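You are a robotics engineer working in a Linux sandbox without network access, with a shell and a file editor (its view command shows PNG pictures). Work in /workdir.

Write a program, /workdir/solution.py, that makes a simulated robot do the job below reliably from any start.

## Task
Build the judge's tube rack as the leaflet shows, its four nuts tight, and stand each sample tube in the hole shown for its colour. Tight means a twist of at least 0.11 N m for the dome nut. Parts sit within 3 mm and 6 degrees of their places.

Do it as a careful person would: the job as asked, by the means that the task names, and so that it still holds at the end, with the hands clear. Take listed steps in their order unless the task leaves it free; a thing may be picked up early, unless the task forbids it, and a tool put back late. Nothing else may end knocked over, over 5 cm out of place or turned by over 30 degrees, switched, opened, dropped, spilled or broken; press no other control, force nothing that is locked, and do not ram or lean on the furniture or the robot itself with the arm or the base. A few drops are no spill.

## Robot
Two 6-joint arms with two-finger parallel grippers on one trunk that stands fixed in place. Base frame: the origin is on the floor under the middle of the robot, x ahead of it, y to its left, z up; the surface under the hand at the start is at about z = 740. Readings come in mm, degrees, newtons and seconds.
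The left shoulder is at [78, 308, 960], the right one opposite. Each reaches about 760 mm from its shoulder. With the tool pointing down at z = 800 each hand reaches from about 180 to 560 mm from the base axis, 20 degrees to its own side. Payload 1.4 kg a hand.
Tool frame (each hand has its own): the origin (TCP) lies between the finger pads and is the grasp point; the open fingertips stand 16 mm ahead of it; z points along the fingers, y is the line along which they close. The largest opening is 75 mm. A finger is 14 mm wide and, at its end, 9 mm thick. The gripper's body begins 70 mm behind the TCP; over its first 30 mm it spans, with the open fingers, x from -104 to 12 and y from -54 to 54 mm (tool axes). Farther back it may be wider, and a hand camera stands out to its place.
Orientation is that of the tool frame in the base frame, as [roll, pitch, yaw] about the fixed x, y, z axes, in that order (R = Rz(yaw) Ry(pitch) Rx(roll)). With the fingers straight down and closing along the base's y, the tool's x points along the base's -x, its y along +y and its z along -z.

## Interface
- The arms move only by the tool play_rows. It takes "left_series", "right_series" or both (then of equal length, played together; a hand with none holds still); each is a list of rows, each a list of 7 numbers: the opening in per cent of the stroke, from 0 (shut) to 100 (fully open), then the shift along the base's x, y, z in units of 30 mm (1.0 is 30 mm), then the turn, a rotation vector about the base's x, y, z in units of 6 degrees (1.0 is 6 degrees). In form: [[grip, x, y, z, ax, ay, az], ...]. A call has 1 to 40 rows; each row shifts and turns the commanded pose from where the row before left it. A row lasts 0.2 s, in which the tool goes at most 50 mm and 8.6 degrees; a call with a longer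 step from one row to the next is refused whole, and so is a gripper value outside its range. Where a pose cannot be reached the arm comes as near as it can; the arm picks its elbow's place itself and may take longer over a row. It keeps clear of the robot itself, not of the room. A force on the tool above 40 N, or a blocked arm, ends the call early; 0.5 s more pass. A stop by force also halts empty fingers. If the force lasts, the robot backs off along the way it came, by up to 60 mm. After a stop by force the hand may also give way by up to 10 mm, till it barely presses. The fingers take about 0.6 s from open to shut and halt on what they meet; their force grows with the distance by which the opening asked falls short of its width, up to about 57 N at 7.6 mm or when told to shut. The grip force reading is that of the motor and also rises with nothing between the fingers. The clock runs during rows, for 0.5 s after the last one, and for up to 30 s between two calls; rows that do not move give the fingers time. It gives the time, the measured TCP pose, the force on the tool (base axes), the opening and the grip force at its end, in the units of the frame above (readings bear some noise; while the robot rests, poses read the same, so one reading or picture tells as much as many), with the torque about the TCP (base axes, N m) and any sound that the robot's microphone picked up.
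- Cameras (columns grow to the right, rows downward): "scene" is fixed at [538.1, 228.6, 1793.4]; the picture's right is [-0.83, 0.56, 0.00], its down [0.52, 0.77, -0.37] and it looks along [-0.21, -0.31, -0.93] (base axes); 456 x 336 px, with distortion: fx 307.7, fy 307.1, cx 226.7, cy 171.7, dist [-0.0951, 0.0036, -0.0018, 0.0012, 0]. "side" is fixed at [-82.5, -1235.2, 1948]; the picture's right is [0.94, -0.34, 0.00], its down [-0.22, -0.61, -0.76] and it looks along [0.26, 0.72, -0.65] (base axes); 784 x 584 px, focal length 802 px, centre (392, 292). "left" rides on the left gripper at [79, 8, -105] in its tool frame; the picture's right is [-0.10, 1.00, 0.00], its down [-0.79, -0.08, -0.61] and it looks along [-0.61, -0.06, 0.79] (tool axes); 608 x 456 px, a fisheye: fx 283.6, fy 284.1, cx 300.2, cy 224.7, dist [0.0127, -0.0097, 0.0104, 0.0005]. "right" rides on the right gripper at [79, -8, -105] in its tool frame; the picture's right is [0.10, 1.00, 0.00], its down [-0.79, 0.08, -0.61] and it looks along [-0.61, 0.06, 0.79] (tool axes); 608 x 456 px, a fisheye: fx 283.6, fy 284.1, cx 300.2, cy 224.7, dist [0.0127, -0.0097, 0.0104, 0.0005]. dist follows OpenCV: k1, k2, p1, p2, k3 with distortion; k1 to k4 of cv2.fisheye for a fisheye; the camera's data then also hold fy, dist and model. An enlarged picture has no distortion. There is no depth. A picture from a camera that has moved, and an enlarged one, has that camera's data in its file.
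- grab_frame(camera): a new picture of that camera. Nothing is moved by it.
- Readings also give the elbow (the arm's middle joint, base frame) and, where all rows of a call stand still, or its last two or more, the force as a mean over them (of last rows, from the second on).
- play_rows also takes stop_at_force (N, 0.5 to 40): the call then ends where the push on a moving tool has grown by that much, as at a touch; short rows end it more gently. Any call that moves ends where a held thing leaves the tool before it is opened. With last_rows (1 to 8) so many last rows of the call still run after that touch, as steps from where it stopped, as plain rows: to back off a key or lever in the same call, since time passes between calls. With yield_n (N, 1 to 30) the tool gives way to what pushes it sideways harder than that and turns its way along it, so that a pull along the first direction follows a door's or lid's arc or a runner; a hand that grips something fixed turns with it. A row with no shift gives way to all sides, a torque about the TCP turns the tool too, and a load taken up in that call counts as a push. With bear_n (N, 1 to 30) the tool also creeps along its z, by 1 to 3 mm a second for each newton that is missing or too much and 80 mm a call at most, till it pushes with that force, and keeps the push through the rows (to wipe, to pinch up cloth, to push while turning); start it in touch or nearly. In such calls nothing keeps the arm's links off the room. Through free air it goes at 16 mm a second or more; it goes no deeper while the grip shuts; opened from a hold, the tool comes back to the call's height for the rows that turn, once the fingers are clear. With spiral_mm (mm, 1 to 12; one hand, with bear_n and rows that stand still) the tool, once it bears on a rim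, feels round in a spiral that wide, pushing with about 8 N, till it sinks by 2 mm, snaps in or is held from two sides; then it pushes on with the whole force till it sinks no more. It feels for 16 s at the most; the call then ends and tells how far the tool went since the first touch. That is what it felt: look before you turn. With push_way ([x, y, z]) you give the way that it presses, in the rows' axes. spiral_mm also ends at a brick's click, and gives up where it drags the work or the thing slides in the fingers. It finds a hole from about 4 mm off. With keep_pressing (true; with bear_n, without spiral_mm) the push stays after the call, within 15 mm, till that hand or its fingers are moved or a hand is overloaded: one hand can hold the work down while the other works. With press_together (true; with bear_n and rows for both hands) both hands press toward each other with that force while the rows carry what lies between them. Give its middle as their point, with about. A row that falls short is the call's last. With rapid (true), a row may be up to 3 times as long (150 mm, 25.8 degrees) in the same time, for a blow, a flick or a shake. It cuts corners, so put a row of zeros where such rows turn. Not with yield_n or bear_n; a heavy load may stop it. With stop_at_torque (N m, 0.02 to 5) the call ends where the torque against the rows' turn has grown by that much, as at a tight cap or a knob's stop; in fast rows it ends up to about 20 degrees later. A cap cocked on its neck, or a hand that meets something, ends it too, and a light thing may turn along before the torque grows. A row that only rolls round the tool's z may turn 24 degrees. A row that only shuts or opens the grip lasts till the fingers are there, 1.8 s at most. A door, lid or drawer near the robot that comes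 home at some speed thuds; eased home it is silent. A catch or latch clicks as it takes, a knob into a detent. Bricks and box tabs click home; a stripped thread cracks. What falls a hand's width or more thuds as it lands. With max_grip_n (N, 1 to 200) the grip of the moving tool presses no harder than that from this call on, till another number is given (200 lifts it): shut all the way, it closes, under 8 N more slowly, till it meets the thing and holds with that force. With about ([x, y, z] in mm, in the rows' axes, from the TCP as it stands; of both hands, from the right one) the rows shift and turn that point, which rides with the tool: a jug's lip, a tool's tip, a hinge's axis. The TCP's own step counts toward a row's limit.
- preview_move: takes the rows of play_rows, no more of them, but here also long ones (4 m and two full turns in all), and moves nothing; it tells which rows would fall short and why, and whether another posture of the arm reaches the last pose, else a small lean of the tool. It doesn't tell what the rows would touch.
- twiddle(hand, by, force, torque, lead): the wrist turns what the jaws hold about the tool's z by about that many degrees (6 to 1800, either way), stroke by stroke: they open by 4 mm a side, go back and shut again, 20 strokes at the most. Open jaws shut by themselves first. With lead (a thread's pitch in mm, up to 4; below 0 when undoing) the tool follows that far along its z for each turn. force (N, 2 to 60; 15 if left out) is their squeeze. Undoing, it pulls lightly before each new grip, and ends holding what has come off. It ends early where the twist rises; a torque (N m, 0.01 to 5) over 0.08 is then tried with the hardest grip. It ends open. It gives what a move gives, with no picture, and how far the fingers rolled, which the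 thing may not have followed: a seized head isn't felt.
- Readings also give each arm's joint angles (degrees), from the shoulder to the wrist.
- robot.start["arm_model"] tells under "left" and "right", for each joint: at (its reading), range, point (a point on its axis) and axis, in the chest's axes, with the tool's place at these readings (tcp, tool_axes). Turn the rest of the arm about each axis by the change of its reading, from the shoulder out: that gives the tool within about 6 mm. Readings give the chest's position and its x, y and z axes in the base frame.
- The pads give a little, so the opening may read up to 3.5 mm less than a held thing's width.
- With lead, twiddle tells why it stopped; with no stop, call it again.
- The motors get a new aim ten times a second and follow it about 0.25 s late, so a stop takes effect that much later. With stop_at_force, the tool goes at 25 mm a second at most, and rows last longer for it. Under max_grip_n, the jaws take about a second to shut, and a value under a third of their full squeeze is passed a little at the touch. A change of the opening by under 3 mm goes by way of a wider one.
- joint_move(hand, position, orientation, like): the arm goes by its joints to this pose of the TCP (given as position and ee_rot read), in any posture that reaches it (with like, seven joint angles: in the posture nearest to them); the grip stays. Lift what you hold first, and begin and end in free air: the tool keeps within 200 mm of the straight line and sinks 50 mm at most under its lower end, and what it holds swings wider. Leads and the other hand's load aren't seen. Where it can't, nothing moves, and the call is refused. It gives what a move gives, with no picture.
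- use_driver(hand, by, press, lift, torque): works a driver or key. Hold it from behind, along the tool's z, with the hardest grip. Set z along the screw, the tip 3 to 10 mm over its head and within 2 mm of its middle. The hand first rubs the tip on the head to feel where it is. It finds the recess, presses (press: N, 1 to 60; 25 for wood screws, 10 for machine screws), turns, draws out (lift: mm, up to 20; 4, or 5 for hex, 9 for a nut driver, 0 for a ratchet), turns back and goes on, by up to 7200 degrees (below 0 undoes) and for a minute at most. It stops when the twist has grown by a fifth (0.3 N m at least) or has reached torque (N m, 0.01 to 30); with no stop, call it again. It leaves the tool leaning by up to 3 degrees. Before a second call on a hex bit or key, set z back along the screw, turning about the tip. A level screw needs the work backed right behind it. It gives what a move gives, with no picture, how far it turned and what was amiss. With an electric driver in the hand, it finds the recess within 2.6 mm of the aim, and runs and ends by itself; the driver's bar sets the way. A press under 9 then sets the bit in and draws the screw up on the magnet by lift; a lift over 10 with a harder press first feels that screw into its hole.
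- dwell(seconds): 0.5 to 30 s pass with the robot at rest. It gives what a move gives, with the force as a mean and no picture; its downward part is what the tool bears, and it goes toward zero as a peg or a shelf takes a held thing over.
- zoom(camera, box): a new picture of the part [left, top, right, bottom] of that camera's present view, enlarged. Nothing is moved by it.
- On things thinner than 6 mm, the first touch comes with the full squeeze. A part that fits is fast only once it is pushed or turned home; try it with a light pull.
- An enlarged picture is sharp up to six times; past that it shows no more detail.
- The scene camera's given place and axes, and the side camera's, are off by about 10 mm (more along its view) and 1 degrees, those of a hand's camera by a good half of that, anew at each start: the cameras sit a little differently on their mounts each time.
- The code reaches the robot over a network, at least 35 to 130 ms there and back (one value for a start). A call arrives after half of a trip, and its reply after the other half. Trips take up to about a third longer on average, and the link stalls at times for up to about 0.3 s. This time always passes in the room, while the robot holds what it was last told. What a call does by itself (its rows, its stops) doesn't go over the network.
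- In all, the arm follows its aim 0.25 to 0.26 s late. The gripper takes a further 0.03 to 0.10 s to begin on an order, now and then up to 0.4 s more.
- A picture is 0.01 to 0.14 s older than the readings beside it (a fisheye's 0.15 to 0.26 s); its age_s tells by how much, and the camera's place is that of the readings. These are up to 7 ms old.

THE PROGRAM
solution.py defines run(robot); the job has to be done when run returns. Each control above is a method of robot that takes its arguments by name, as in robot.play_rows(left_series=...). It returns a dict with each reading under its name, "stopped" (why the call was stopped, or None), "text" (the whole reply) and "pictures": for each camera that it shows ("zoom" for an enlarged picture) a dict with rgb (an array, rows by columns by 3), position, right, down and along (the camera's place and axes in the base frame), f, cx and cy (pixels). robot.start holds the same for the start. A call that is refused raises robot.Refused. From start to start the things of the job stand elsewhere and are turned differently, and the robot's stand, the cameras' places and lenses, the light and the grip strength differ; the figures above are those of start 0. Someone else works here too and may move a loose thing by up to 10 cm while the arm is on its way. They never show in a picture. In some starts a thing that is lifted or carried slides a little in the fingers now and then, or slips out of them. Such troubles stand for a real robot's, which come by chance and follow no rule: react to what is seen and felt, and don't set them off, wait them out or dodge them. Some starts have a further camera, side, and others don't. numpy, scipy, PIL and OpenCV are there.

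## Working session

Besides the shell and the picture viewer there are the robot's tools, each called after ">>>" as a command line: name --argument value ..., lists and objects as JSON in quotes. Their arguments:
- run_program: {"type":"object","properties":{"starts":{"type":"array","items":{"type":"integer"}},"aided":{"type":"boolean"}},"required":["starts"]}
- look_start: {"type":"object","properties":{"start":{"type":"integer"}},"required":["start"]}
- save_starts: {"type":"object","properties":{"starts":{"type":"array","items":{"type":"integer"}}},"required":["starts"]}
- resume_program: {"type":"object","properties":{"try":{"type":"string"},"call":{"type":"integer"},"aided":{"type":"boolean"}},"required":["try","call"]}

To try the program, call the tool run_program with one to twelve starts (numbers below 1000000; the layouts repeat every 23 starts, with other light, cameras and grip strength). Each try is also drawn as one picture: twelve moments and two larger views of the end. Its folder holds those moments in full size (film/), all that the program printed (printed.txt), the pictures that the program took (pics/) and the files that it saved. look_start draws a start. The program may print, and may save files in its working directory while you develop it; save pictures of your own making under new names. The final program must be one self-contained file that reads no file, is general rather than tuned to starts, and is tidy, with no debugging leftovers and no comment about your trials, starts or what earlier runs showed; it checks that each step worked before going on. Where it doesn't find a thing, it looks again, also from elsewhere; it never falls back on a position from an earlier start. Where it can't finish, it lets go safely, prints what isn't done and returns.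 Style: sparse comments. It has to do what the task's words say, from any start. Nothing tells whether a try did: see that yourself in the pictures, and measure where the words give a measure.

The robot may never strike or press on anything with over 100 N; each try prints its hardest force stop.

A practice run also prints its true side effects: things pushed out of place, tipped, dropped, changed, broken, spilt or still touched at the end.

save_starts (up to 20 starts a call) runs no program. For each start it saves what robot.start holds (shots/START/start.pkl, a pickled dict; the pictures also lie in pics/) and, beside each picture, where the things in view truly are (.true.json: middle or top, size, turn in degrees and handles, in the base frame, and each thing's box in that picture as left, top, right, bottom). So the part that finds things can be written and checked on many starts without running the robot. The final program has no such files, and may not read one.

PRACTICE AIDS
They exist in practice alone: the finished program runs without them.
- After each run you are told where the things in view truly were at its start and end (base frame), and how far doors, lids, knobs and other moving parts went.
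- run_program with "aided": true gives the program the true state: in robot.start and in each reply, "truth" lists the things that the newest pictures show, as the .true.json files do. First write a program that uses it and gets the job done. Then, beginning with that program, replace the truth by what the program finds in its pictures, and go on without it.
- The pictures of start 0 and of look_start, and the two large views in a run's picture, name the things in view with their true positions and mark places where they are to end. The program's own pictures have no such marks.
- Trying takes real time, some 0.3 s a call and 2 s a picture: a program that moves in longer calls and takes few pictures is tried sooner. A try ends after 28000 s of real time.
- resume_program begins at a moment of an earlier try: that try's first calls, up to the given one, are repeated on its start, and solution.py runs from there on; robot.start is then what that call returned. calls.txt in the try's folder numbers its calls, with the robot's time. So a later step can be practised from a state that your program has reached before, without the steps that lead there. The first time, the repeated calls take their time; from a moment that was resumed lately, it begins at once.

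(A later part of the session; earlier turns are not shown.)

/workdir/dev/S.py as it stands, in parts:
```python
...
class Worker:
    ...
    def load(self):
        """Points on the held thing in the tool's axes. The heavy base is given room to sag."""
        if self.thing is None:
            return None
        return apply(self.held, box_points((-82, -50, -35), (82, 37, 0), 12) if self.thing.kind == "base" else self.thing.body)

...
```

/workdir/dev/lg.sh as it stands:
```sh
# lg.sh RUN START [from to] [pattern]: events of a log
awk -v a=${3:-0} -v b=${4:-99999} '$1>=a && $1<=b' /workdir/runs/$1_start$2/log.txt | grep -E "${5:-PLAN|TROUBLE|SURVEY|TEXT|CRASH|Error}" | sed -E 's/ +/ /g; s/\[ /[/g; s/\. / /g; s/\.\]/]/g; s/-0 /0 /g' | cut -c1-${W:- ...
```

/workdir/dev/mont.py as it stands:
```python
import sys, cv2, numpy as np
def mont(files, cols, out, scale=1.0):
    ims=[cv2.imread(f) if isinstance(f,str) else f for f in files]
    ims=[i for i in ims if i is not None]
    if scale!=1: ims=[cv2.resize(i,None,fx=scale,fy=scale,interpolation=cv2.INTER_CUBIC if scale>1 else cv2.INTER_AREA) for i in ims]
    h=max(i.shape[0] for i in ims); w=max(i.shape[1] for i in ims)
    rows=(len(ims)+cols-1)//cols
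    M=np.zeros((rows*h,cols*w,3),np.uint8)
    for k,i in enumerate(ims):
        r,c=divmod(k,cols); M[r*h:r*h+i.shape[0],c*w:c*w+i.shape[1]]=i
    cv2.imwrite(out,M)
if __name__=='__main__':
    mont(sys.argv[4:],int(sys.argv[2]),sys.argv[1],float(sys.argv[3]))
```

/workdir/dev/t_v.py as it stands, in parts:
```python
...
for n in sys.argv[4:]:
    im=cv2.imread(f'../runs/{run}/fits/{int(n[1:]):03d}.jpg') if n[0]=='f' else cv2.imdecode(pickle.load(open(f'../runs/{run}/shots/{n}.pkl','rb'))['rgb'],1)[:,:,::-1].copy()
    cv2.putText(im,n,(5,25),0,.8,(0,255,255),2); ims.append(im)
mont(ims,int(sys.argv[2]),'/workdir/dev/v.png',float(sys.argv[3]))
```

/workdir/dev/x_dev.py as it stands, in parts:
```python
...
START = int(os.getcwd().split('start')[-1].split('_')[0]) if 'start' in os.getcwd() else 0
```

```bash
cd /workdir; grep STEP runs/032_start50/log.txt | awk '{printf "%s/%s/%s ", $1,$5,$9}'; echo; for s in 47 48 50; do echo "== $s"; W=120 bash dev/lg.sh 032 $s; done
```

```text
0/0/0 98/60/300 98/60/330 167/87/417 222/124/493 274/156/562 289/163/583 321/184/622 357/205/666 407/238/761 462/274/864 534/323/1016 571/351/1084 609/378/1155 671/421/1287 686/428/1319 726/457/1443 772/489/1589 978/559/2512 991/564/2529 1096/627/2695 1161/661/2782 1367/729/3344 1424/766/3434 1765/901/4431 
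== 47
 96 SURVEY [0] True (array([358., -0., 751]), -147) ['blue', 'blue', 'green', 'green', 'yellow', 'red'] p100(511,71) p10
 96 PLAN base [358 0 751] left lean 30 cost 3.5 -> [346 35 751] drop 0
 153 PLAN short [312 219 740] left lean 0 cost 0.7 -> rack [-63 19 0] drop 15
 194 PLAN short [596 426 740] left lean 25 cost 0.7 -> rack [-63 -19 0] drop 0
 234 PLAN short [479 332 748] left lean 12 cost 0.3 -> rack [63 19 0] drop 0
 275 PLAN short [672 300 740] left lean 36 cost 2.3 -> rack [63 -19 0] drop 0
 319 PLAN plate [511 71 758] left lean 15 cost 0.8 -> rack [0 0 18] drop 0
 356 PLAN long [314 291 740] left lean 0 cost 0.0 -> rack [-63 19 18] drop 0
 394 PLAN long [395 211 748] left lean 12 cost 0.1 -> rack [-63 -19 18] drop 0
 428 PLAN long [291 172 740] left lean 0 cost 0.0 -> rack [63 19 18] drop 0
 462 PLAN long [617 210 740] left lean 25 cost 0.3 -> rack [63 -19 18] drop 0
 500 PLAN plate [601 70 758] left lean 35 cost 3.9 -> rack [0 0 60] drop 0
 519 TROUBLE Trouble the fingers missed the plate @ work>advance>move>pick
 521 PLAN plate [599 69 762] left lean 35 cost 2.7 -> rack [0 0 60] drop 0
 557 PLAN nut [283 372 740] left lean 0 cost 0.1 -> rack [-63 19 60] drop 0
 838 PLAN nut [500 -49 740] left lean 25 cost 0.3 -> rack [63 -19 60] drop 0
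 1077 PLAN tube green [304 -152 746] right lean 12 cost 0.2 -> rack [0 14 0] drop 1
 1119 PLAN tube green [386 -215 746] right lean 0 cost 0.5 -> rack [0 -14 0] drop 1
 1171 PLAN tube blue [368 -174 746] right lean 12 cost 0.3 -> rack [-32 14 0] drop 1
 1214 PLAN tube blue [338 -235 746] right lean 12 cost 1.2 -> rack [-32 -14 0] drop 12
 1257 PLAN tube red [320 -194 746] right lean 0 cost 0.3 -> rack [32 14 0] drop 6
 1296 PLAN tube yellow [348 -130 746] right lean 0 cost 0.9 -> rack [32 -14 0] drop 12
== 48
 97 SURVEY [0] True (array([688., -217., 751]), 99) ['blue', 'blue', 'green', 'green', 'yellow', 'red'] p100(562,-16) p1
 97 PLAN base [688 -217 751] right lean 45 cost 5.1 -> [382 110 751] drop 0
 151 PLAN short [520 360 748] left lean 0 cost 0.4 -> rack [-63 -19 0] drop 0
 199 PLAN short [344 9 740] left lean 0 cost 0.2 -> rack [63 -19 0] drop 0
 208 TROUBLE Lost a small part is not where it was @ work>advance>move>pick>examine>examine_part
 311 SURVEY [35] True (array([370., 110., 753]), 104) ['blue', 'blue', 'green', 'green', 'yellow', 'red'] p100(562,-16) 
 311 PLAN short [350 -69 740] left lean 15 cost 0.8 -> rack [63 -19 0] drop 0
 384 PLAN short [550 98 740] left lean 15 cost 1.0 -> rack [-63 19 0] drop 0
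 439 PLAN short [660 156 740] left lean 36 cost 2.3 -> rack [63 19 0] drop 0
 478 PLAN plate [562 -16 758] right lean 30 cost 1.6 -> rack [0 0 18] drop 0
 491 TROUBLE Lost the plate is not where it was @ work>advance>move>pick>examine>examine_slab
 589 SURVEY [76] True (array([372., 110., 751]), 105) ['blue', 'blue', 'green', 'green', 'yellow', 'red'] p100(562,-14) 
 589 PLAN plate [562 -14 758] right lean 45 cost 2.2 -> rack [0 0 18] drop 0
 608 TROUBLE Lost the plate is not where it was @ work>advance>move>pick>examine>examine_slab
 706 SURVEY [103] True (array([370., 110., 751]), 105) ['blue', 'blue', 'green', 'green', 'yellow', 'red'] p100(562,-14)
 706 PLAN plate [562 -14 758] right lean 30 cost 2.6 -> rack [0 0 18] drop 0
 727 TROUBLE Lost the plate is not where it was @ work>advance>move>pick>examine>examine_slab
 733 TROUBLE Trouble the arm was stopped @ work>advance>survey>park>rise>carry
 834 SURVEY [130] True (array([372., 111., 751]), 105) ['blue', 'blue', 'green', 'green', 'yellow', 'red'] p100(561,-16)
== 50
 98 SURVEY [0] True (array([444., -154., 751]), 95) ['blue', 'blue', 'green', 'green', 'yellow', 'red'] p100(617,-62) p1
 98 PLAN short [470 -39 740] right lean 12 cost 1.0 -> rack [-63 -19 0] drop 0
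 167 PLAN short [539 394 740] left lean 25 cost 1.7 -> rack [63 -19 0] drop 15
 222 PLAN short [498 152 748] right lean 36 cost 3.4 -> rack [-63 19 0] drop 0
 274 PLAN short [767 110 740] left lean 67 rough cost 17.0 -> [415 120 740] drop 0
 289 PLAN long [676 220 740] left lean 36 cost 0.7 -> [415 120 740] drop 0
 321 PLAN short [775 109 741] left lean 63 rough cost 14.3 -> [415 0 740] drop 0
 357 PLAN short [419 10 739] left lean 25 cost 1.2 -> rack [63 19 0] drop 0
 407 PLAN plate [617 -62 758] right lean 45 cost 4.4 -> rack [0 0 18] drop 0
 462 PLAN long [415 121 740] right lean 25 cost 0.3 -> rack [-63 -19 18] drop 0
 534 PLAN long [492 39 740] right lean 25 cost 0.4 -> rack [63 -19 18] drop 0
 571 PLAN long [543 69 740] right lean 36 cost 2.0 -> rack [-63 19 18] drop 0
 609 PLAN long [518 203 748] left lean 25 cost 0.7 -> rack [63 19 18] drop 0
 671 PLAN plate [707 -64 758] right lean 52 cost 4.5 -> rack [0 0 60] drop 0
 686 PLAN plate [705 -67 757] right lean 52 cost 3.6 -> rack [0 0 60] drop 0
 726 PLAN nut [417 39 740] right lean 12 cost 0.1 -> rack [-63 -19 60] drop 0
 978 PLAN nut [432 -43 740] right lean 0 cost 0.3 -> rack [63 -19 60] drop 0
 989 TROUBLE Lost a small part is not where it was @ work>advance>move>pick>examine>examine_part
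 1096 SURVEY [91] True (array([447., -153., 751]), 95) ['blue', 'blue', 'green', 'green', 'yellow', 'red'] t85(616,-267)
 1096 PLAN nut [507 -34 740] right lean 12 cost 0.4 -> rack [63 -19 60] drop 0
 1367 PLAN nut [404 207 740] right lean 36 cost 2.0 -> rack [-63 19 60] drop 0
```

```bash
cd /workdir; W=170 bash dev/lg.sh 032 46 316 365 . ; W=170 bash dev/lg.sh 032 46 480 495 fit;  W=170 bash dev/lg.sh 032 46 607 676 fit; W=170 bash dev/lg.sh 032 46 839 923 .
```

```text
 316 r move.thread_on [268.7 -131.1 849.4] lag [-0.7 0.1 -1.3] F [0 1 -1] M 0.02 -0.03 -0.01 yaw -76 op 18.3 
 316 fit021 thread_on.examine_seat pic44 0.69 [-1.8 0.6 -0.3 0.4 0 0 ] 
 316 CHECKPOINT c8 time 315.9 cpu 60
 316 STEP 8 calls 185 parts 4 wall 589
 316 PLAN plate [466 -120 758] right lean 0 cost 0.5 -> rack [0 0 18] drop 0
 320 r go.travel [464.7 -121.9 827.1] lag [-1.3 -1.5 0 ] F [-8 -3 1] M -0.02 -0.04 -0.02 yaw -98 op 72.4 
 321 r move.pick [464.9 -121.5 828.7] lag [-1.2 -1.7 0.3] F [0 0 0] M -0.05 -0.02 0.02 yaw -98 op 72.4 
 324 fit022 examine.examine_slab pic45 0.53 [-0.1 -1.4 0.8 0.2 -0.1 0.2] 53 53 53 53 53 53 38 53 31 23 21 23 16 9
 324 r glide.line [463.6 -121 828.1] lag [-1 -0.9 0.2] F [8 4 -0] M -0.03 0.02 0.06 yaw -98 op 72.4 
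 325 r glide.line [463.2 -121.3 791.3] lag [-1.3 -1.2 1.4] F [0 0 1] M 0.02 0.0 0.04 yaw -98 op 72.4 
 326 r onward.line [464.4 -119.2 789.6] lag [-1.5 -0.4 1.2] F [-4 -2 1] M -0.01 -0.01 0.0 yaw -98 op 72.4 
 328 r onward.line [464.4 -119.3 767.6] lag [-1.6 0.3 1 ] F [-1 -1 1] M -0.04 0.02 0.0 yaw -98 op 72.4 
 329 r onward.line [465.1 -119.9 767.2] lag [-1.1 0.5 0.4] F [-3 -2 -0] M 0.01 0.01 0.04 yaw -99 op 72.4 
 330 r onward.line [463.7 -120.7 766.3] lag [-2 -0.1 -1.1] F [3 1 -0] M -0.01 -0.03 -0.04 yaw -98 op 72.4 
 332 r pick.fingers [465.3 -120.6 766.5] lag [-0.1 0.1 -0.4] F [-2 -1 0] M -0.03 0.04 0.0 yaw -98 op 56.8 
 334 r glide.line [464.1 -120.8 784.4] lag [-1.2 -0.1 -2 ] F [0 -1 -2] M 0.03 -0.01 0.01 yaw -98 op 56.8 
 338 r go.travel [321.5 -89.7 854.9] lag [-0.3 1.3 -0.2] F [-2 -2 0] M 0.0 0.0 -0.01 yaw -125 op 56.8 
 340 r glide.line [321.3 -90.5 845.4] lag [-0.5 0.6 0.2] F [0 0 1] M -0.05 -0.02 -0.01 yaw -125 op 56.8 
 340 r seek.hover [321.7 -90.2 845.7] lag [-0.5 0.6 0.2] F [0 -1 1] M -0.02 -0.02 0.02 yaw -125 op 56.8 
 340 fit023 hover.examine_slab pic46 0.46 [-12.5 11 -0.3 0 0 7.5] 32 32 32 33 33 29 31 44 25 31 26 39 38 46
 344 fit024 hover.examine_held pic47 0.73 [0 0.9 -4.1 -0.6 0.3 0.4] 
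 344 r glide.line [307.2 -96.3 846.6] lag [0.6 -0.6 -1.1] F [3 2 -1] M -0.01 -0.01 -0.02 yaw -118 op 56.8 
 345 r onward.line [305.8 -95.5 847.7] lag [-0.2 -0.4 -1.2] F [1 1 -2] M 0.01 -0.01 0.02 yaw -118 op 56.8 
 346 r seek.hover [305.9 -95.5 847.7] lag [-0.1 -0.4 -1.2] F [1 0 -1] M 0.0 0.0 -0.02 yaw -118 op 56.8 
 346 fit025 hover.examine_slab pic48 0.30 [-0.6 -18.7 0 0 0 -11.6] 0 0 0 0 0 20 16 4 30 14 9 3 2 12
 346 TROUBLE Lost the base is not where it was @ work>advance>move>thread_on>seek>hover>examine_slab
 349 r glide.line [306.5 -95.5 866.4] lag [0.6 0.1 -1.3] F [2 1 -1] M 0.04 0.02 -0.04 yaw -118 op 56.8 
 349 CHECKPOINT c9 time 348.9 cpu 69
 349 STEP 9 calls 208 parts 4 wall 644
 353 l survey.swing [269.4 468.5 990 ] lag [-0.7 -1.4 0 ] F [-1 -1 0] M 0.0 -0.03 0.0 yaw -150 op 74.6 
 354 r glide.line [306.2 -95.7 875.3] lag [0 0 -0.9] F [0 0 -2] M -0.02 0.0 0.02 yaw -118 op 56.8 
 359 r go.travel [270.8 -472.2 990.3] lag [0.8 -2.2 0.3] F [0 0 -0] M 0.0 0.01 -0.02 yaw 150 op 56.8 
 361 TEXT heard: thud
 361 r survey.swing [269.9 -470.7 990.3] lag [0 -0.6 0.3] F [1 -2 1] M 0.0 0.02 -0.04 yaw 150 op 74.7 
 364 l look_round.swing [323.1 153.7 962.8] lag [-0.7 -1.1 0.8] F [-2 0 -0] M 0.02 0.01 0.0 yaw -151 op 74.6 
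 494 fit027 hover.examine_slab pic78 0.12 [-0.2 -23.7 0 0 0 -16.3] 0 0 0 0 0 0 0 0 10 12 0 12 10 8
 633 fit030 examine.examine_slab pic108 0.48 [-2.1 -0.9 0.4 0 0 1.5] 48 48 48 48 48 48 40 34 12 14 10 15 17 11
 650 fit031 hover.examine_slab pic109 0.78 [0.4 1.3 2 0 -0.4 -0.1] 78 78 78 78 77
 652 fit032 hover.examine_held pic110 0.65 [-0.4 1.8 -0.2 0.2 0.1 0.2] 
 676 fit033 thread_on.examine_seat pic111 0.70 [-0.1 0.2 -2 0.2 0.9 0.3] 
 839 l move.thread_on [269.5 -125.9 849.6] lag [-0.1 1.1 -1.2] F [-1 0 -1] M -0.04 -0.04 0.01 yaw 125 op 18.5 
 839 fit053 thread_on.examine_seat pic127 0.71 [1.7 0.8 -0.5 -0.7 0.5 0 ] 
 839 CHECKPOINT c17 time 838.6 cpu 135
 839 STEP 17 calls 516 parts 9 wall 1776
 839 PLAN plate [326 -226 744] left lean 35 cost 3.9 -> rack [0 0 60] drop 0
 844 l go.travel [314 -224.8 818.2] lag [-0.3 0.5 1 ] F [-4 4 -0] M 0.0 -0.01 0.02 yaw 78 op 38.3 
 845 l move.pick [313.3 -225.5 819.2] lag [-0.3 0.4 1 ] F [-2 4 0] M 0.03 0.03 0.02 yaw 78 op 38.3 
 846 fit054 examine.examine_slab pic128 0.83 [-2.3 -1.4 2.4 -0.4 0 -0.1] 83 83 83 83 83
 846 l glide.line [316.4 -223.4 818.9] lag [0.7 -0.5 -0.8] F [0 -1 0] M 0.04 -0.03 0.0 yaw 78 op 38.3 
 847 l glide.line [315.3 -221.5 780.7] lag [-0.4 1.4 -0.9] F [1 -1 1] M 0.01 0.02 0.05 yaw 78 op 38.3 
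 848 l onward.line [315.8 -224.2 782.1] lag [-0.3 0.1 -0.3] F [-2 4 0] M 0.01 0.0 0.03 yaw 78 op 38.3 
 850 l onward.line [316.9 -224.8 763 ] lag [0.9 -1.8 3 ] F [-3 6 3] M -0.02 -0.1 0.0 yaw 78 op 38.2 
 851 l onward.line [316.6 -225 763 ] lag [1.8 -4 6.4] F [1 -1 6] M 0.04 -0.16 0.01 yaw 78 op 38.2 
 852 l onward.line [316.6 -225.4 762.8] lag [2.7 -6.6 9.5] F [4 -4 7] M 0.03 -0.2 0.11 yaw 78 op 38.2 
 854 l pick.fingers [316.2 -227.5 762.5] lag [2.5 -9 9.5] F [-3 7 7] M -0.06 -0.1 0.01 yaw 77 op 0.0 
 856 l pick.fingers [317 -227.9 762.8] lag [3.3 -9.4 9.8] F [-1 2 5] M 0.02 0.08 -0.01 yaw 77 op 37.7 
 856 TROUBLE Trouble the fingers missed the plate @ work>advance>move>pick
 857 l glide.line [316.6 -226.4 781.2] lag [-0.4 1.5 -1.6] F [2 -4 -1] M 0.02 -0.01 0.03 yaw 77 op 37.9 
 857 CHECKPOINT c18 time 857.2 cpu 136
 857 STEP 18 calls 529 parts 9 wall 1814
 857 PLAN plate [328 -224 746] right lean 0 cost 4.4 -> rack [0 0 60] drop 0
 859 l glide.line [316.7 -225.3 789.4] lag [0.2 0.8 -0.7] F [5 -8 -1] M 0.05 0.03 0.01 yaw 77 op 37.9 
 866 l go.travel [270.9 470.8 989.9] lag [0.9 0.8 -0.1] F [2 1 0] M 0.02 -0.04 -0.02 yaw -150 op 37.9 
 871 r go.travel [327.5 -224.1 827.4] lag [-0.2 -0.1 -1.1] F [-1 0 1] M 0.01 0.01 -0.01 yaw -150 op 72.8 
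 872 r move.pick [327.5 -225 827.9] lag [-0.2 -0.1 -1.2] F [-1 0 1] M -0.05 0.04 -0.03 yaw -150 op 72.8 
 874 fit055 examine.examine_slab pic129 0.72 [8.1 -5 -0.9 0.2 -0.2 -5.4] 44 40 47 42 47 72 72 72 72 72 72 18 12 20
 874 r glide.line [317.7 -223.2 826.4] lag [-0.4 0.4 -1.2] F [-1 0 -1] M -0.03 0.0 0.05 yaw -155 op 72.8 
 876 r glide.line [318.7 -223.2 779.9] lag [0.7 0.3 0.3] F [0 0 1] M 0.01 0.0 0.01 yaw -155 op 72.8 
 877 r onward.line [317.1 -223.6 778.8] lag [-0.3 0.2 -0.4] F [1 0 1] M -0.02 0.0 0.02 yaw -155 op 72.8 
 878 r onward.line [317.8 -223.4 779.8] lag [-0.4 0.2 -0.4] F [3 0 -2] M 0.02 0.01 0.01 yaw -155 op 72.8 
 880 r onward.line [318.6 -223.3 757.9] lag [0.2 0.4 -0.3] F [0 1 2] M -0.01 0.04 -0.02 yaw -156 op 72.8 
 881 r onward.line [318.8 -223.5 757.4] lag [0.9 0.4 -0.5] F [3 1 -0] M 0.0 -0.02 0.04 yaw -155 op 72.8 
 882 r onward.line [318.6 -223.6 757.4] lag [1.5 0.3 -0.8] F [3 0 0] M -0.03 0.03 0.02 yaw -155 op 72.8 
 884 r pick.fingers [317.7 -223.7 757.4] lag [0.8 0.3 -0.5] F [0 0 -1] M -0.02 0.03 -0.01 yaw -155 op 57.0 
 886 r glide.line [318.8 -223.2 785.3] lag [1.1 0.5 -2.1] F [0 2 -2] M 0.02 0.03 0.01 yaw -155 op 57.0 
 890 r go.travel [324.7 -91.9 861 ] lag [0.7 -1.2 -0.1] F [-2 -1 -0] M -0.04 -0.04 0.0 yaw -125 op 57.0 
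 892 r glide.line [324.9 -92.6 851.1] lag [0.8 -1.8 -0.1] F [-1 0 0] M -0.06 -0.02 -0.03 yaw -125 op 57.0 
 892 r onward.line [323.5 -90.1 850.7] lag [0.3 -1.3 -0.4] F [3 2 -1] M 0.02 0.02 -0.03 yaw -125 op 57.0 
 893 r seek.hover [323.5 -90 850.5] lag [0.3 -1.2 -0.6] F [0 0 1] M -0.01 -0.04 0.03 yaw -125 op 57.0 
 893 fit056 hover.examine_slab pic130 0.62 [-11.6 -14.6 0.7 -0.1 -0.2 0.4] 0 0 0 25 0 55 49 62 12 33 33 23 13 28
 898 fit057 hover.examine_held pic131 0.54 [1.3 -0.6 -0.5 0.1 0 0.2] 
 898 r glide.line [328.3 -107.3 847.6] lag [0.6 1.4 -2.1] F [1 2 -1] M 0.0 0.06 0.0 yaw -125 op 57.0 
 899 r onward.line [327 -109.6 849.9] lag [-0.2 0.5 -2.1] F [-2 0 -1] M -0.02 -0.03 -0.02 yaw -124 op 57.0 
 900 r seek.hover [327.4 -109.6 850.2] lag [0.2 0.5 -1.8] F [-1 0 -0] M 0.01 0.05 -0.02 yaw -125 op 57.0 
 900 fit058 hover.examine_slab pic132 0.35 [-13.9 -14.4 -0.1 0 0 -3.9] 0 0 0 0 0 0 20 0 35 21 7 11 27 13
 904 fit059 hover.examine_held pic133 0.65 [0 0 0 -0.1 0 0 ] 
 904 r glide.line [332.8 -128.4 846.7] lag [0.8 -0.3 -2.2] F [-1 -1 -0] M -0.05 0.04 0.0 yaw -129 op 57.0 
 905 r onward.line [332.7 -128.3 848.9] lag [1.5 -0.4 -2.3] F [-1 1 -2] M 0.01 0.01 0.06 yaw -128 op 57.0 
 906 r seek.hover [332.9 -128.4 848.9] lag [1.6 -0.4 -2.3] F [0 0 -1] M -0.02 0.01 0.02 yaw -128 op 57.0 
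 906 fit060 hover.examine_slab pic134 0.36 [-2.6 14 0 0 0 -14.7] 0 0 0 0 0 0 8 0 36 35 28 13 25 11
 910 fit061 hover.examine_held pic135 0.67 [0 0 0 0 0 -0] 
 910 r onward.line [319.3 -121 840 ] lag [1.6 -0.2 -0.9] F [1 0 0] M -0.05 0.01 0.0 yaw -143 op 57.0 
 911 r onward.line [319 -120.7 838.6] lag [1.4 0.4 -1.1] F [1 -2 0] M 0.01 -0.01 0.01 yaw -143 op 57.0 
 912 r onward.line [319.7 -121.3 839.3] lag [1.9 0.4 -0.5] F [0 1 -0] M -0.02 0.03 0.03 yaw -143 op 57.0 
 914 r onward.line [318.4 -121.4 827.1] lag [1.1 0.3 0.6] F [0 0 5] M -0.05 0.12 -0.01 yaw -143 op 57.0 
 916 r onward.line [317.6 -120.9 824.5] lag [-0.5 0.7 1 ] F [1 1 5] M -0.05 0.2 0.01 yaw -143 op 57.0 
 916 r let_go.fingers [317.9 -121.4 823.9] lag [-0.3 0.2 0.4] F [1 0 1] M -0.05 0.07 0.01 yaw -143 op 64.9 
 918 r glide.line [318.5 -120.6 852.1] lag [0.6 0.8 -1.7] F [-1 0 -1] M -0.01 -0.04 0.0 yaw -143 op 64.9 
 919 r move.thread_on [317.7 -120.8 851 ] lag [0.6 0.8 -1.7] F [1 0 -2] M 0.02 0.05 -0.02 yaw -143 op 64.9 
 922 fit062 thread_on.examine_seat pic136 0.16 [0.1 -2.4 0.1 -0.4 -1.1 -0.3] 
 922 r go.travel [321.5 -121.1 884.2] lag [1.4 -0.2 -1.7] F [-1 1 -2] M -0.02 -0.03 0.01 yaw -140 op 49.8 
 923 r confirm.view [321.6 -121.3 884.1] lag [1.3 -0.1 -1.8] F [1 0 0] M 0.03 -0.02 0.02 yaw -140 op 49.8 
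 923 fit063 confirm.examine_slab pic137 0.38 [-8 14.1 8.3 -0.1 -0.1 17.1] 24 26 24 22 24 29 32 28 19 14 18 31 38 37
 923 fit064 confirm.examine_seat pic138 0.41 [-0.9 0 0.3 0.1 -0.8 -0.3] 
 923 CHECKPOINT c19 time 922.8 cpu 150
 923 STEP 19 calls 576 parts 10 wall 1967
 923 PLAN nut [544 120 740] left lean 12 cost 0.4 -> rack [63 -19 60] drop 0
```

```bash
cd /workdir; for s in 53 55 58 59 61 63 68; do echo "== $s"; W=105 bash dev/lg.sh 032 $s | sed -E "s/\['blue.*//; s/work>advance>//; s/ cost / c/; s/ drop 0//"; done
```

```text
== 53
 95 SURVEY [0] True (array([639., -165., 751]), -90) 
 95 PLAN base [639 -165 751] right lean 30 c7.3 -> [346 -340 751]
 156 PLAN short [332 5 740] right lean 0 c0.0 -> rack [63 19 0]
 180 TROUBLE Lost a short slipped out of the fingers @ move>thread_on>seek>hover>go>carry
 278 SURVEY [31] True (array([344., -342., 751]), -55) 
 278 PLAN short [606 107 740] left lean 36 c3.8 -> rack [-63 19 0] drop 15
 326 TROUBLE Trouble a pose is out of reach @ move>thread_on>seek>hover>glide>joints
 343 PLAN short [326 -31 741] right lean 0 c0.3 -> rack [63 19 0]
 399 PLAN short [442 296 748] left lean 0 c3.5 -> [325 0 740]
 438 PLAN short [325 0 741] right lean 0 c0.6 -> rack [63 -19 0]
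 490 PLAN short [413 332 748] left lean 36 c3.5 -> rack [-63 19 0]
 524 TROUBLE Trouble a pose is out of reach @ move>thread_on>seek>hover>glide>joints
 541 PLAN short [326 -33 740] right lean 25 c1.1 -> rack [-63 19 0]
 592 PLAN short lying [421 -384 746] right lean 90 rough c8.9 -> [325 -15 740]
 608 TROUBLE Trouble the fingers missed the short @ move>pick
 610 PLAN short lying [423 -385 746] right lean 90 rough c9.9 -> [325 -15 740]
 624 TROUBLE Trouble the fingers missed the short @ move>pick
 626 PLAN short lying [421 -386 746] right lean 90 rough c10.9 -> [325 -15 740]
 643 TROUBLE Trouble the fingers missed the short @ move>pick
 644 PLAN short lying [424 -385 746] right lean 90 rough c11.9 -> [325 -15 740]
 676 PLAN short lying [318 -21 746] right lean 42 c3.9 -> rack [-63 -19 0]
 692 TROUBLE Trouble the fingers missed the short @ move>pick
 693 PLAN short lying [320 -20 746] right lean 42 c4.9 -> rack [-63 -19 0]
 730 PLAN plate [433 13 758] right lean 15 c0.7 -> rack [0 0 18]
 779 TROUBLE Lost a plate is not in its place @ move>thread_on>confirm
 877 SURVEY [103] False (array([345., -344., 751]), -55) 
 877 PLAN plate [522 30 758] right lean 45 c2.4 -> rack [0 0 18]
 951 TROUBLE Lost a plate is not in its place @ move>thread_on>confirm
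 1050 SURVEY [140] False (array([340., -329., 751]), -55) 
 1050 PLAN plate [219 136 744] right lean 20 c9.2 -> rack [0 0 18]
 1072 TROUBLE Lost the plate is not where it was @ move>pick>examine>examine_slab
 1176 SURVEY [168] False (array([345., -344., 751]), -55) 
== 55
 99 SURVEY [0] True (array([406., -41., 751]), -179) 
 99 PLAN base [406 -41 751] right lean 30 c6.2 -> [382 -25 751]
 156 PLAN short [540 -136 740] right lean 12 c0.8 -> rack [-63 -19 0] drop 15
 199 PLAN short [363 206 740] left lean 0 c0.6 -> rack [-63 19 0]
 247 PLAN short [380 275 740] left lean 0 c0.1 -> rack [63 -19 0]
 287 PLAN short [712 214 740] left lean 46 c4.4 -> rack [63 19 0]
 335 TROUBLE Lost a short is not in its place @ move>thread_on>confirm
 439 SURVEY [52] True (array([375., -20., 751]), 117) 
 439 TROUBLE Lost no short can be reached @ work>advance
 552 SURVEY [80] False (array([374., -21., 751]), 117) 
 615 TROUBLE Lost no short is to be seen @ follow_lead
 713 SURVEY [114] True (array([374., -21., 751]), 117) 
 713 PLAN short [492 323 748] left lean 0 c0.8 -> rack [63 19 0]
 736 TROUBLE Lost a small part is not where it was @ move>pick>examine>examine_part
 839 SURVEY [141] True (array([374., -21., 751]), 117) 
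== 58
 96 SURVEY [0] True (array([498., -108., 751]), -75) 
 96 PLAN base [498 -108 751] right lean 30 c7.6 -> [454 -175 751]
 148 PLAN short [410 12 740] right lean 12 c0.1 -> rack [63 19 0]
 185 PLAN short [574 145 748] left lean 25 c2.2 -> rack [-63 19 0] drop 15
 199 PLAN short [664 152 740] left lean 36 c2.5 -> rack [-63 19 0]
 266 PLAN short [734 158 740] left lean 58 rough c9.2 -> [415 -30 740]
 277 PLAN short [751 102 740] left lean 63 rough c13.8 -> [415 -30 740]
 313 PLAN short [419 -23 740] right lean 25 c1.5 -> rack [63 -19 0] drop 15
 364 TROUBLE Lost no short can be reached @ work>advance
 468 SURVEY [50] True (array([445., -172., 751]), -79) 
 468 PLAN short [573 144 748] left lean 25 c1.7 -> rack [-63 -19 0]
 496 PLAN short [734 156 740] left lean 58 rough c8.7 -> [430 -30 740]
 533 PLAN short [430 -26 740] right lean 25 c1.0 -> rack [-63 -19 0]
 579 PLAN plate [660 -129 758] right lean 35 c4.0 -> rack [0 0 18]
 618 PLAN long [453 42 740] right lean 12 c0.3 -> rack [63 19 18]
 657 PLAN long [429 104 740] right lean 25 c0.3 -> rack [-63 19 18]
 699 PLAN long [614 59 748] right lean 46 c4.1 -> rack [63 -19 18]
 753 TROUBLE Lost a long is not in its place @ move>thread_on>confirm
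 852 SURVEY [105] True (array([447., -173., 749]), -79) 
 852 PLAN long [695 -4 740] right lean 54 c5.5 -> [415 30 740]
 899 PLAN long [412 28 739] right lean 25 c0.4 -> rack [63 -19 18]
 1006 TROUBLE Lost no long is to be seen @ follow_lead
 1104 SURVEY [149] True (array([446., -176., 751]), -80) 
 1156 TROUBLE Lost no long is to be seen @ follow_lead
 1258 SURVEY [180] True (array([446., -173., 751]), -80) 
== 59
 92 SURVEY [0] True (array([407., -118., 751]), 29) 
 92 PLAN base [407 -118 751] left lean 30 c4.4 -> [382 -115 751]
 147 PLAN short [574 347 740] left lean 25 c1.3 -> rack [63 -19 0] drop 15
 192 PLAN short [574 -225 740] right lean 12 c0.7 -> rack [63 19 0]
 237 PLAN short [447 68 740] right lean 15 c0.9 -> rack [-63 -19 0]
 299 PLAN short lying [580 85 746] left lean 90 rough c8.8 -> [355 15 740]
 329 PLAN short lying [347 12 746] right lean 35 c2.9 -> rack [-63 19 0]
 352 TROUBLE Trouble the fingers met something on their way down @ move>pick
 353 PLAN short lying [353 18 746] right lean 42 c3.6 -> rack [-63 19 0]
 367 TROUBLE Trouble the fingers missed the short @ move>pick
 369 PLAN short lying [349 13 746] right lean 42 c4.5 -> rack [-63 19 0]
 382 TROUBLE Trouble the fingers met something on their way down @ move>pick
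 383 PLAN short lying [349 14 746] right lean 35 c4.7 -> rack [-63 19 0]
 395 TROUBLE Trouble the fingers met something on their way down @ move>pick
 397 PLAN short lying [353 16 746] right lean 35 c5.3 -> rack [-63 19 0]
 412 TROUBLE Trouble the fingers met something on their way down @ move>pick
 413 PLAN short lying [351 17 746] left lean 35 c5.2 -> rack [-63 19 0]
 467 PLAN plate [572 -16 758] right lean 45 c1.8 -> rack [0 0 18]
 480 TROUBLE Lost the plate is not where it was @ move>pick>examine>examine_slab
 582 SURVEY [57] True (array([378., -106., 751]), 25) 
 582 PLAN plate [572 -17 758] right lean 45 c3.1 -> rack [0 0 18]
 647 PLAN long [614 261 740] left lean 25 c0.6 -> rack [63 -19 18]
 693 PLAN long [342 266 740] left lean 25 c0.3 -> rack [63 19 18]
 731 PLAN long [351 208 740] left lean 25 c0.3 -> rack [-63 -19 18]
 767 PLAN long [755 41 740] left lean 64 c9.6 -> [355 15 740]
 774 PLAN long [764 36 741] left lean 67 rough c15.7 -> [355 15 740]
 790 TROUBLE Trouble the fingers missed the long @ move>pick
 792 PLAN long [756 39 741] left lean 64 rough c14.5 -> [355 15 740]
 798 TROUBLE Lost a small part is not where it was @ move>pick>examine>examine_part
 892 SURVEY [106] True (array([379., -106., 754]), 27) 
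 972 TROUBLE Lost no long is to be seen @ follow_lead
 1067 SURVEY [140] True (array([379., -107., 754]), 27) 
 1067 PLAN long [635 -91 740] right lean 36 c2.5 -> rack [-63 19 18]
 1092 TROUBLE Lost a small part is not where it was @ move>pick>examine>examine_part
 1192 SURVEY [168] True (array([380., -107., 751]), 25) 
== 61
 98 SURVEY [0] True (array([467., -436., 751]), 28) 
 98 PLAN base [467 -436 751] right lean 30 c4.0 -> [394 -25 751]
 152 PLAN short [357 132 740] right lean 12 c0.9 -> rack [-63 -19 0] drop 15
 195 PLAN short [356 194 740] left lean 0 c0.3 -> rack [63 -19 0]
 238 PLAN short [658 110 740] left lean 36 c2.6 -> rack [-63 19 0]
 277 PLAN short [663 -66 740] right lean 46 c4.8 -> rack [63 19 0]
 326 PLAN plate [517 -62 758] right lean 15 c1.0 -> rack [0 0 18]
 333 TROUBLE Lost the plate is not where it was @ move>pick>examine>examine_slab
 441 SURVEY [47] True (array([387., -36., 751]), 99) 
 441 PLAN plate [515 -64 758] right lean 0 c2.3 -> rack [0 0 18]
 503 TROUBLE Lost the base is not where it was @ move>thread_on>seek>hover>examine_slab
 518 TEXT heard: thud, thud
 609 SURVEY [79] False (array([386., -36., 751]), 95) 
 609 PLAN plate [606 -69 758] right lean 35 c3.5 -> rack [0 0 18]
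 637 TROUBLE Lost a plate slipped out of the fingers @ move>pick>go>carry
 737 SURVEY [106] True (array([386., -37., 751]), 95) 
 737 PLAN plate [276 -406 744] right lean 15 c1.0 -> rack [0 0 18]
 761 TROUBLE Lost the plate is not where it was @ move>pick>examine>examine_slab
 865 SURVEY [133] False (array([386., -37., 751]), 100) 
== 63
 96 SURVEY [0] True (array([361., -62., 751]), -106) 
 96 PLAN short [305 327 740] left lean 0 c0.3 -> rack [-63 19 0]
 160 PLAN short [618 257 740] left lean 25 c0.8 -> rack [63 19 0]
 199 PLAN short [456 159 748] left lean 15 c0.9 -> rack [-63 -19 0]
 207 TROUBLE Lost a small part is not where it was @ move>pick>examine>examine_part
 309 SURVEY [37] True (array([361., -62., 751]), -106) 
 309 PLAN short [477 239 748] left lean 0 c0.9 -> rack [-63 -19 0]
 374 PLAN short [666 110 740] left lean 36 c4.0 -> rack [63 -19 0]
 383 PLAN short [672 109 741] left lean 46 c4.4 -> rack [63 -19 0]
 424 PLAN plate [489 -33 758] right lean 15 c0.9 -> rack [0 0 18]
 483 PLAN long [287 230 740] left lean 0 c0.3 -> rack [-63 19 18]
 529 PLAN long [534 87 740] left lean 25 c0.4 -> rack [63 19 18]
 564 PLAN long [654 71 740] left lean 46 c4.1 -> rack [-63 -19 18]
 614 TROUBLE Lost a long is not in its place @ move>thread_on>confirm
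 711 SURVEY [96] True (array([359., -62., 751]), -103) 
 734 PLAN long lying [438 293 746] left lean 60 c5.5 -> [310 45 740]
 772 PLAN long [312 45 740] left lean 25 c0.4 -> rack [-63 -19 18]
 872 TROUBLE Lost no long is to be seen @ follow_lead
 967 SURVEY [141] True (array([358., -62., 751]), -105) 
 1020 TROUBLE Lost no long can be reached @ work>advance
 1122 SURVEY [174] True (array([358., -62., 751]), -105) 
== 68
 94 SURVEY [0] True (array([613., -154., 751]), -164) 
 94 PLAN base [613 -154 751] right lean 30 c4.2 -> [322 20 751]
 153 PLAN short [458 -72 740] right lean 0 c0.3 -> rack [63 19 0]
 193 PLAN short [561 120 740] left lean 15 c0.9 -> rack [-63 19 0]
 262 PLAN short [630 138 740] left lean 36 c3.1 -> rack [63 -19 0] drop 15
 302 PLAN short [680 63 740] left lean 46 c4.6 -> rack [-63 -19 0]
 352 TROUBLE Lost a short is not in its place @ move>thread_on>confirm
 452 SURVEY [50] True (array([322., 13., 752]), -83) 
 537 TROUBLE Lost no short is to be seen @ follow_lead
 630 SURVEY [89] True (array([320., 14., 752]), -83) 
 690 TROUBLE Lost no short is to be seen @ follow_lead
 784 SURVEY [124] True (array([321., 13., 752]), -83) 
 851 TROUBLE Lost no short is to be seen @ follow_lead
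 951 SURVEY [159] False (array([320., 13., 752]), -83) 
```

```bash
cd /workdir; cat > dev/t_w.py <<'E'
"""t_w.py RUN cols scale START:item ...   (number = shot, fNNN = fit)"""
import pickle,cv2,sys,numpy as np
from mont import mont
ims=[]
for a in sys.argv[4:]:
    s,ns=a.split(':'); run=f'{sys.argv[1]}_start{s}'
    for n in ns.split(','):
        im=cv2.imread(f'../runs/{run}/fits/{int(n[1:]):03d}.jpg') if n[0]=='f' else cv2.imdecode(pickle.load(open(f'../runs/{run}/shots/{n}.pkl','rb'))['rgb'],1)[:,:,::-1].copy()
        if im.shape[0]>456: im=cv2.copyMakeBorder(cv2.resize(im,(456,456),interpolation=cv2.INTER_AREA),0,0,0,152,0)
        cv2.putText(im,s+':'+n,(5,25),0,.8,(0,255,255),2); ims.append(im)
mont(ims,int(sys.argv[2]),'/workdir/dev/v.png',float(sys.argv[3]))
E
cd dev; W=150 bash lg.sh 032 48 478 730 fit;  W=150 bash lg.sh 032 61 0 900 'fit.*slab' | tail -12; python3 t_w.py 032 3 0.85 46:f22,f23,f31,f56 48:75,102
```

```text
 478 fit023 thread_on.examine_seat pic74 0.74 [1.3 1.2 -0.4 -1.2 0.2 0 ] 
 491 fit024 examine.examine_slab pic75 0.29 [-1.8 -0.3 1.4 -0.6 -0.1 1.1] 29 15 15 23 15 28 24 17 3 5 -6 -4 3 -5
 608 fit025 examine.examine_slab pic102 0.25 [-9.8 0.1 0.6 -0.2 -1 1.6] 19 19 19 19 19 19 25 8 11 3 -9 11 5 11
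 727 fit026 examine.examine_slab pic129 0.27 [-2.6 -2 2.2 -0.5 -0.3 0.9] 27 24 13 20 16 15 23 18 -1 2 -2 -8 -2 -4
 133 fit001 examine.examine_slab pic28 0.90 [-0.8 -1.8 -1.9 0.2 0.2 0.4] 90 90 90 78 67
 152 fit002 examine.examine_slab pic29 0.85 [-12 4.3 -3.5 0.1 0.4 9.5] 16 16 16 22 10 43 53 39 18 27 26 85 77 64
 182 fit004 hover.examine_slab pic31 0.90 [0.6 2.9 -0.6 0 0 0.7] 90 90 90 77 75
 224 fit009 hover.examine_slab pic35 0.91 [-1 -2.5 0.8 0 0.1 -0.2] 91 91 91 87 67
 264 fit014 hover.examine_slab pic39 0.84 [0.8 -0.8 1.4 0.6 0.3 0.4] 84 82 82 74 72
 312 fit019 hover.examine_slab pic43 0.82 [-0.1 0.9 -0.5 0.3 0.4 -1.3] 82 82 78 76 78
 333 fit023 examine.examine_slab pic46 0.28 [-6 3 5.6 0 -0.2 -0.1] 28 28 28 28 28 28 28 15 10 10 7 5 7 9
 476 fit024 examine.examine_slab pic75 0.36 [-0.3 1.3 -0.1 0.4 -0.1 -3.8] 36 32 9 35 36 36 31 36 36 21 31 20 12 13
 497 fit025 hover.examine_slab pic76 0.48 [-3.5 -16.9 0.2 0 0 -0.3] 11 11 11 11 0 18 16 30 36 18 5 31 48 28
 503 fit027 hover.examine_slab pic78 0.26 [-13.3 8.9 0.2 0 0.1 -10.3] 0 0 0 0 0 0 8 8 18 26 26 13 12 0
 761 fit028 examine.examine_slab pic132 0.09 [5.9 2.2 1.1 0 0 0.4] 5 9 8 7 8 9 8 7 -7 -9 -2 1 0 -2
```

View /workdir/dev/v.png

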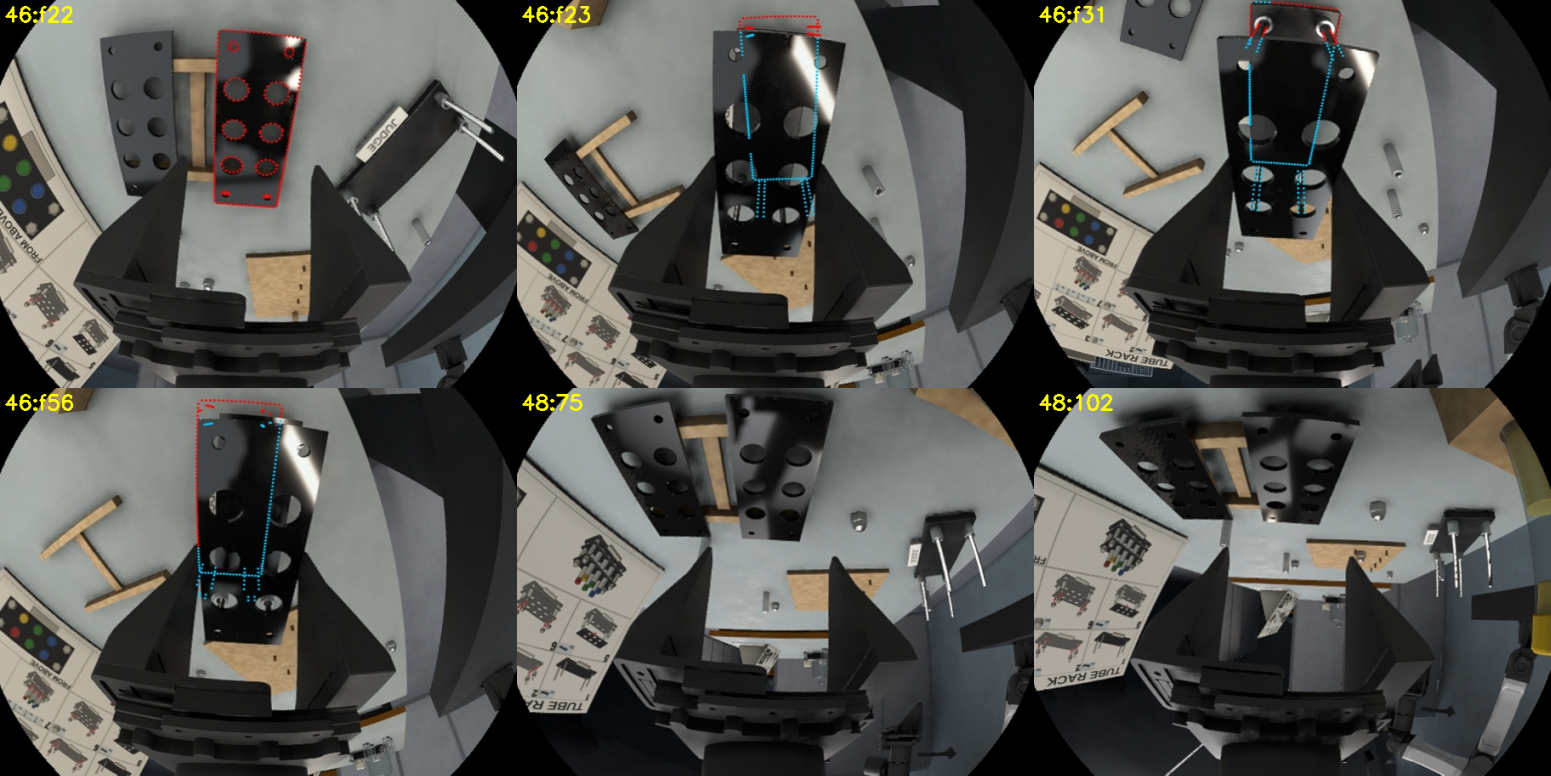

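```bash
cd /workdir/dev; W=135 bash lg.sh 032 68 316 352 . | grep -v CHECK;  W=150 bash lg.sh 032 55 300 335 'fit'; W=150 bash lg.sh 032 58 712 753 'fit'; W=150 bash lg.sh 032 63 578 614 'fit'
```

```text
 317 l pick.fingers [679.9 64 760.3] lag [1.3 -0.4 2.3] F [6 -2 2] M 0.07 0.08 0.0 yaw 160 op 10.6 
 318 l glide.line [678.2 63.9 778 ] lag [-1.6 -0.1 -2.3] F [3 -1 -3] M -0.04 -0.03 0.0 yaw 160 op 10.6 
 323 l go.travel [288.7 75.5 903.4] lag [-1.1 -1.5 -1.4] F [2 -2 -0] M 0.03 0.04 -0.01 yaw 137 op 10.6 
 325 l glide.line [288.5 76.2 854.6] lag [-1.4 -0.7 -0.2] F [0 1 2] M 0.05 0.02 -0.09 yaw 138 op 10.6 
 326 l onward.line [290.6 76.4 854.5] lag [-0.6 -1.1 -0.3] F [1 -2 0] M -0.01 -0.05 0.03 yaw 137 op 10.6 
 327 l seek.hover [290.2 76.1 854.5] lag [-0.5 -1 -0.3] F [-1 -1 1] M 0.05 0.0 0.01 yaw 137 op 10.6 
 327 fit019 hover.examine_slab pic43 0.88 [0.5 1.6 0 -0.2 -0.2 -0.5] 86 87 86 87 88
 327 fit020 hover.examine_held pic44 0.92 [-0.8 0 2 0.1 -0.1 0 ] 92 91 91
 328 fit021 hover.examine_tip pic44 0.70 [1.8 -1.6 0.1 0 0 0 ] 
 328 l glide.line [291.7 75.8 848.7] lag [-1 -0.6 -1.4] F [-2 2 0] M 0.07 -0.01 0.0 yaw 137 op 10.6 
 330 l onward.line [293.8 75.8 850.9] lag [0.1 -1.2 -0.6] F [-1 0 -2] M -0.04 0.0 0.04 yaw 138 op 10.6 
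 330 l seek.hover [293.6 76 850.5] lag [0.1 -1.2 -0.5] F [0 -1 -2] M -0.01 -0.01 -0.02 yaw 138 op 10.6 
 330 fit022 hover.examine_slab pic45 0.85 [-0.1 -0.8 -1.2 0.3 -0.2 -0.2] 85 85 85 79 85
 330 fit023 hover.examine_held pic46 0.92 [-1.1 0.2 0.2 0 0.2 0 ] 92 90 90
 333 fit024 hover.examine_tip pic46 0.70 [2.7 -1.6 0.5 0 0 0 ] 
 333 l onward.line [294.3 74 838.2] lag [-0.8 -1.2 -0.7] F [-1 0 1] M 0.01 0.01 0.01 yaw 137 op 10.6 
 335 l onward.line [298.2 70.5 829.8] lag [2.1 -4.6 3.4] F [1 0 2] M 0.02 0.04 -0.01 yaw 137 op 10.5 
 336 l glide.line [294.6 72.7 838.1] lag [-0.6 -1.3 -0.8] F [1 1 -2] M -0.04 -0.01 0.0 yaw 137 op 10.5 
 337 l onward.line [296.7 73 838.9] lag [-0.3 -1.4 -0.4] F [-2 1 0] M -0.03 -0.04 0.01 yaw 137 op 10.5 
 340 l onward.line [298.5 71.4 827.7] lag [1.8 -2.9 1.4] F [1 0 3] M 0.03 0.05 0.02 yaw 137 op 10.5 
 342 l onward.line [299 70.8 771 ] lag [4.6 -5 4.6] F [1 -2 1] M 0.0 0.0 -0.01 yaw 137 op 10.5 
 343 l let_go.fingers [297.6 72.3 769 ] lag [2.9 -3.8 2.5] F [1 -1 3] M 0.0 0.07 -0.03 yaw 137 op 18.3 
 346 l glide.line [298.5 72 847.7] lag [0.8 -0.4 -1.3] F [0 0 -2] M -0.04 -0.02 0.02 yaw 137 op 18.3 
 346 l move.thread_on [298.1 72.4 846.6] lag [0.9 -0.4 -1.3] F [0 0 -2] M 0.0 -0.02 0.02 yaw 136 op 18.3 
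 351 fit025 thread_on.examine_seat pic47 0.35 [-1.6 1.6 -0.3 -0.2 -0.3 0 ] 
 351 l go.travel [295.3 71.6 838.1] lag [-1.1 -0.7 -0.4] F [-2 2 0] M 0.02 0.03 0.01 yaw 160 op 50.5 
 352 l confirm.view [294.9 70.9 838.8] lag [-1.1 -0.7 -0.4] F [-2 1 1] M 0.0 -0.02 -0.01 yaw 160 op 50.5 
 352 fit026 confirm.examine_slab pic48 0.86 [-1.5 -1.1 1.1 0.2 -0.5 0 ] 84 86 85 86 86
 352 fit027 confirm.examine_seat pic49 0.38 [2.3 1.1 0.2 -0.1 0.1 0 ] 
 352 TROUBLE Lost a short is not in its place @ work>advance>move>thread_on>confirm
 312 fit022 hover.examine_slab pic45 0.86 [-6.3 -2.7 -1.3 0.7 0.5 0.2] 86 81 84 81 86
 312 fit023 hover.examine_held pic46 0.84 [0.4 0.1 1.4 0 0 0 ] 83 84 83
 315 fit024 hover.examine_tip pic46 0.73 [1.5 -2.6 0.7 0 0 0 ] 
 316 fit025 hover.examine_slab pic47 0.85 [0.3 -1.2 -1.8 0.3 0.5 0.3] 85 85 85 81 85
 316 fit026 hover.examine_held pic48 0.82 [-0.9 0 0.4 0.1 -0.1 0 ] 82 81 82
 319 fit027 hover.examine_tip pic48 0.60 [1.9 -2.2 1.7 0 0 0 ] 
 334 fit028 thread_on.examine_seat pic49 0.29 [-0.6 1.4 0.1 -0.2 -0.2 0 ] 
 335 fit029 confirm.examine_slab pic50 0.86 [5 3.7 -0.5 -0.4 0.8 -0.8] 67 86 67 86 67
 335 fit030 confirm.examine_seat pic51 0.27 [-0.9 3.1 -0.2 0 -0.2 0 ] 
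 726 fit051 hover.examine_slab pic98 0.88 [1.3 0.9 2 -0.7 -0.4 0.9] 87 88 87 87 72
 726 fit052 hover.examine_held pic99 0.80 [-1.6 0.4 0.9 0.1 -0.4 0 ] 80 80 80
 728 fit053 hover.examine_tip pic99 0.68 [3 -1.1 0.7 0 0 0 ] 
 730 fit054 hover.examine_slab pic100 0.84 [-0.8 0.5 1 -0.4 -0.6 -0.3] 84 83 84 82 84
 730 fit055 hover.examine_held pic101 0.81 [-0.1 0 0.1 0 -0.1 0 ] 81 68 75
 732 fit056 hover.examine_tip pic101 0.56 [2.3 -1.1 0.6 0 0 0 ] 
 752 fit057 thread_on.examine_seat pic102 0.30 [1.9 1.9 1.4 -0.2 0.2 0 ] 
 753 fit058 confirm.examine_slab pic103 0.81 [0.1 -2.6 -1.7 0.4 0.6 0.6] 81 81 81 81 74
 753 fit059 confirm.examine_seat pic104 0.40 [2.6 0.5 -0.3 0.2 -0.9 0 ] 
 590 fit042 hover.examine_slab pic91 0.85 [0.3 1.2 0 0.3 -0.4 -0.6] 85 84 84 75 77
 590 fit043 hover.examine_held pic92 0.85 [0.7 0.1 0 0.1 0.4 0 ] 84 85 83
 592 fit044 hover.examine_tip pic92 0.75 [1.7 -1.5 0.4 0 0 0 ] 
 613 fit045 thread_on.examine_seat pic93 0.40 [0.3 3.6 1 -0.4 -0.1 0 ] 
 614 fit046 confirm.examine_slab pic94 0.80 [-0.6 -0.5 0.5 -0.1 -0.2 0.6] 80 80 80 80 80
 614 fit047 confirm.examine_seat pic95 0.41 [1.6 -2.8 0.2 -0.8 -0.1 0 ] 
```

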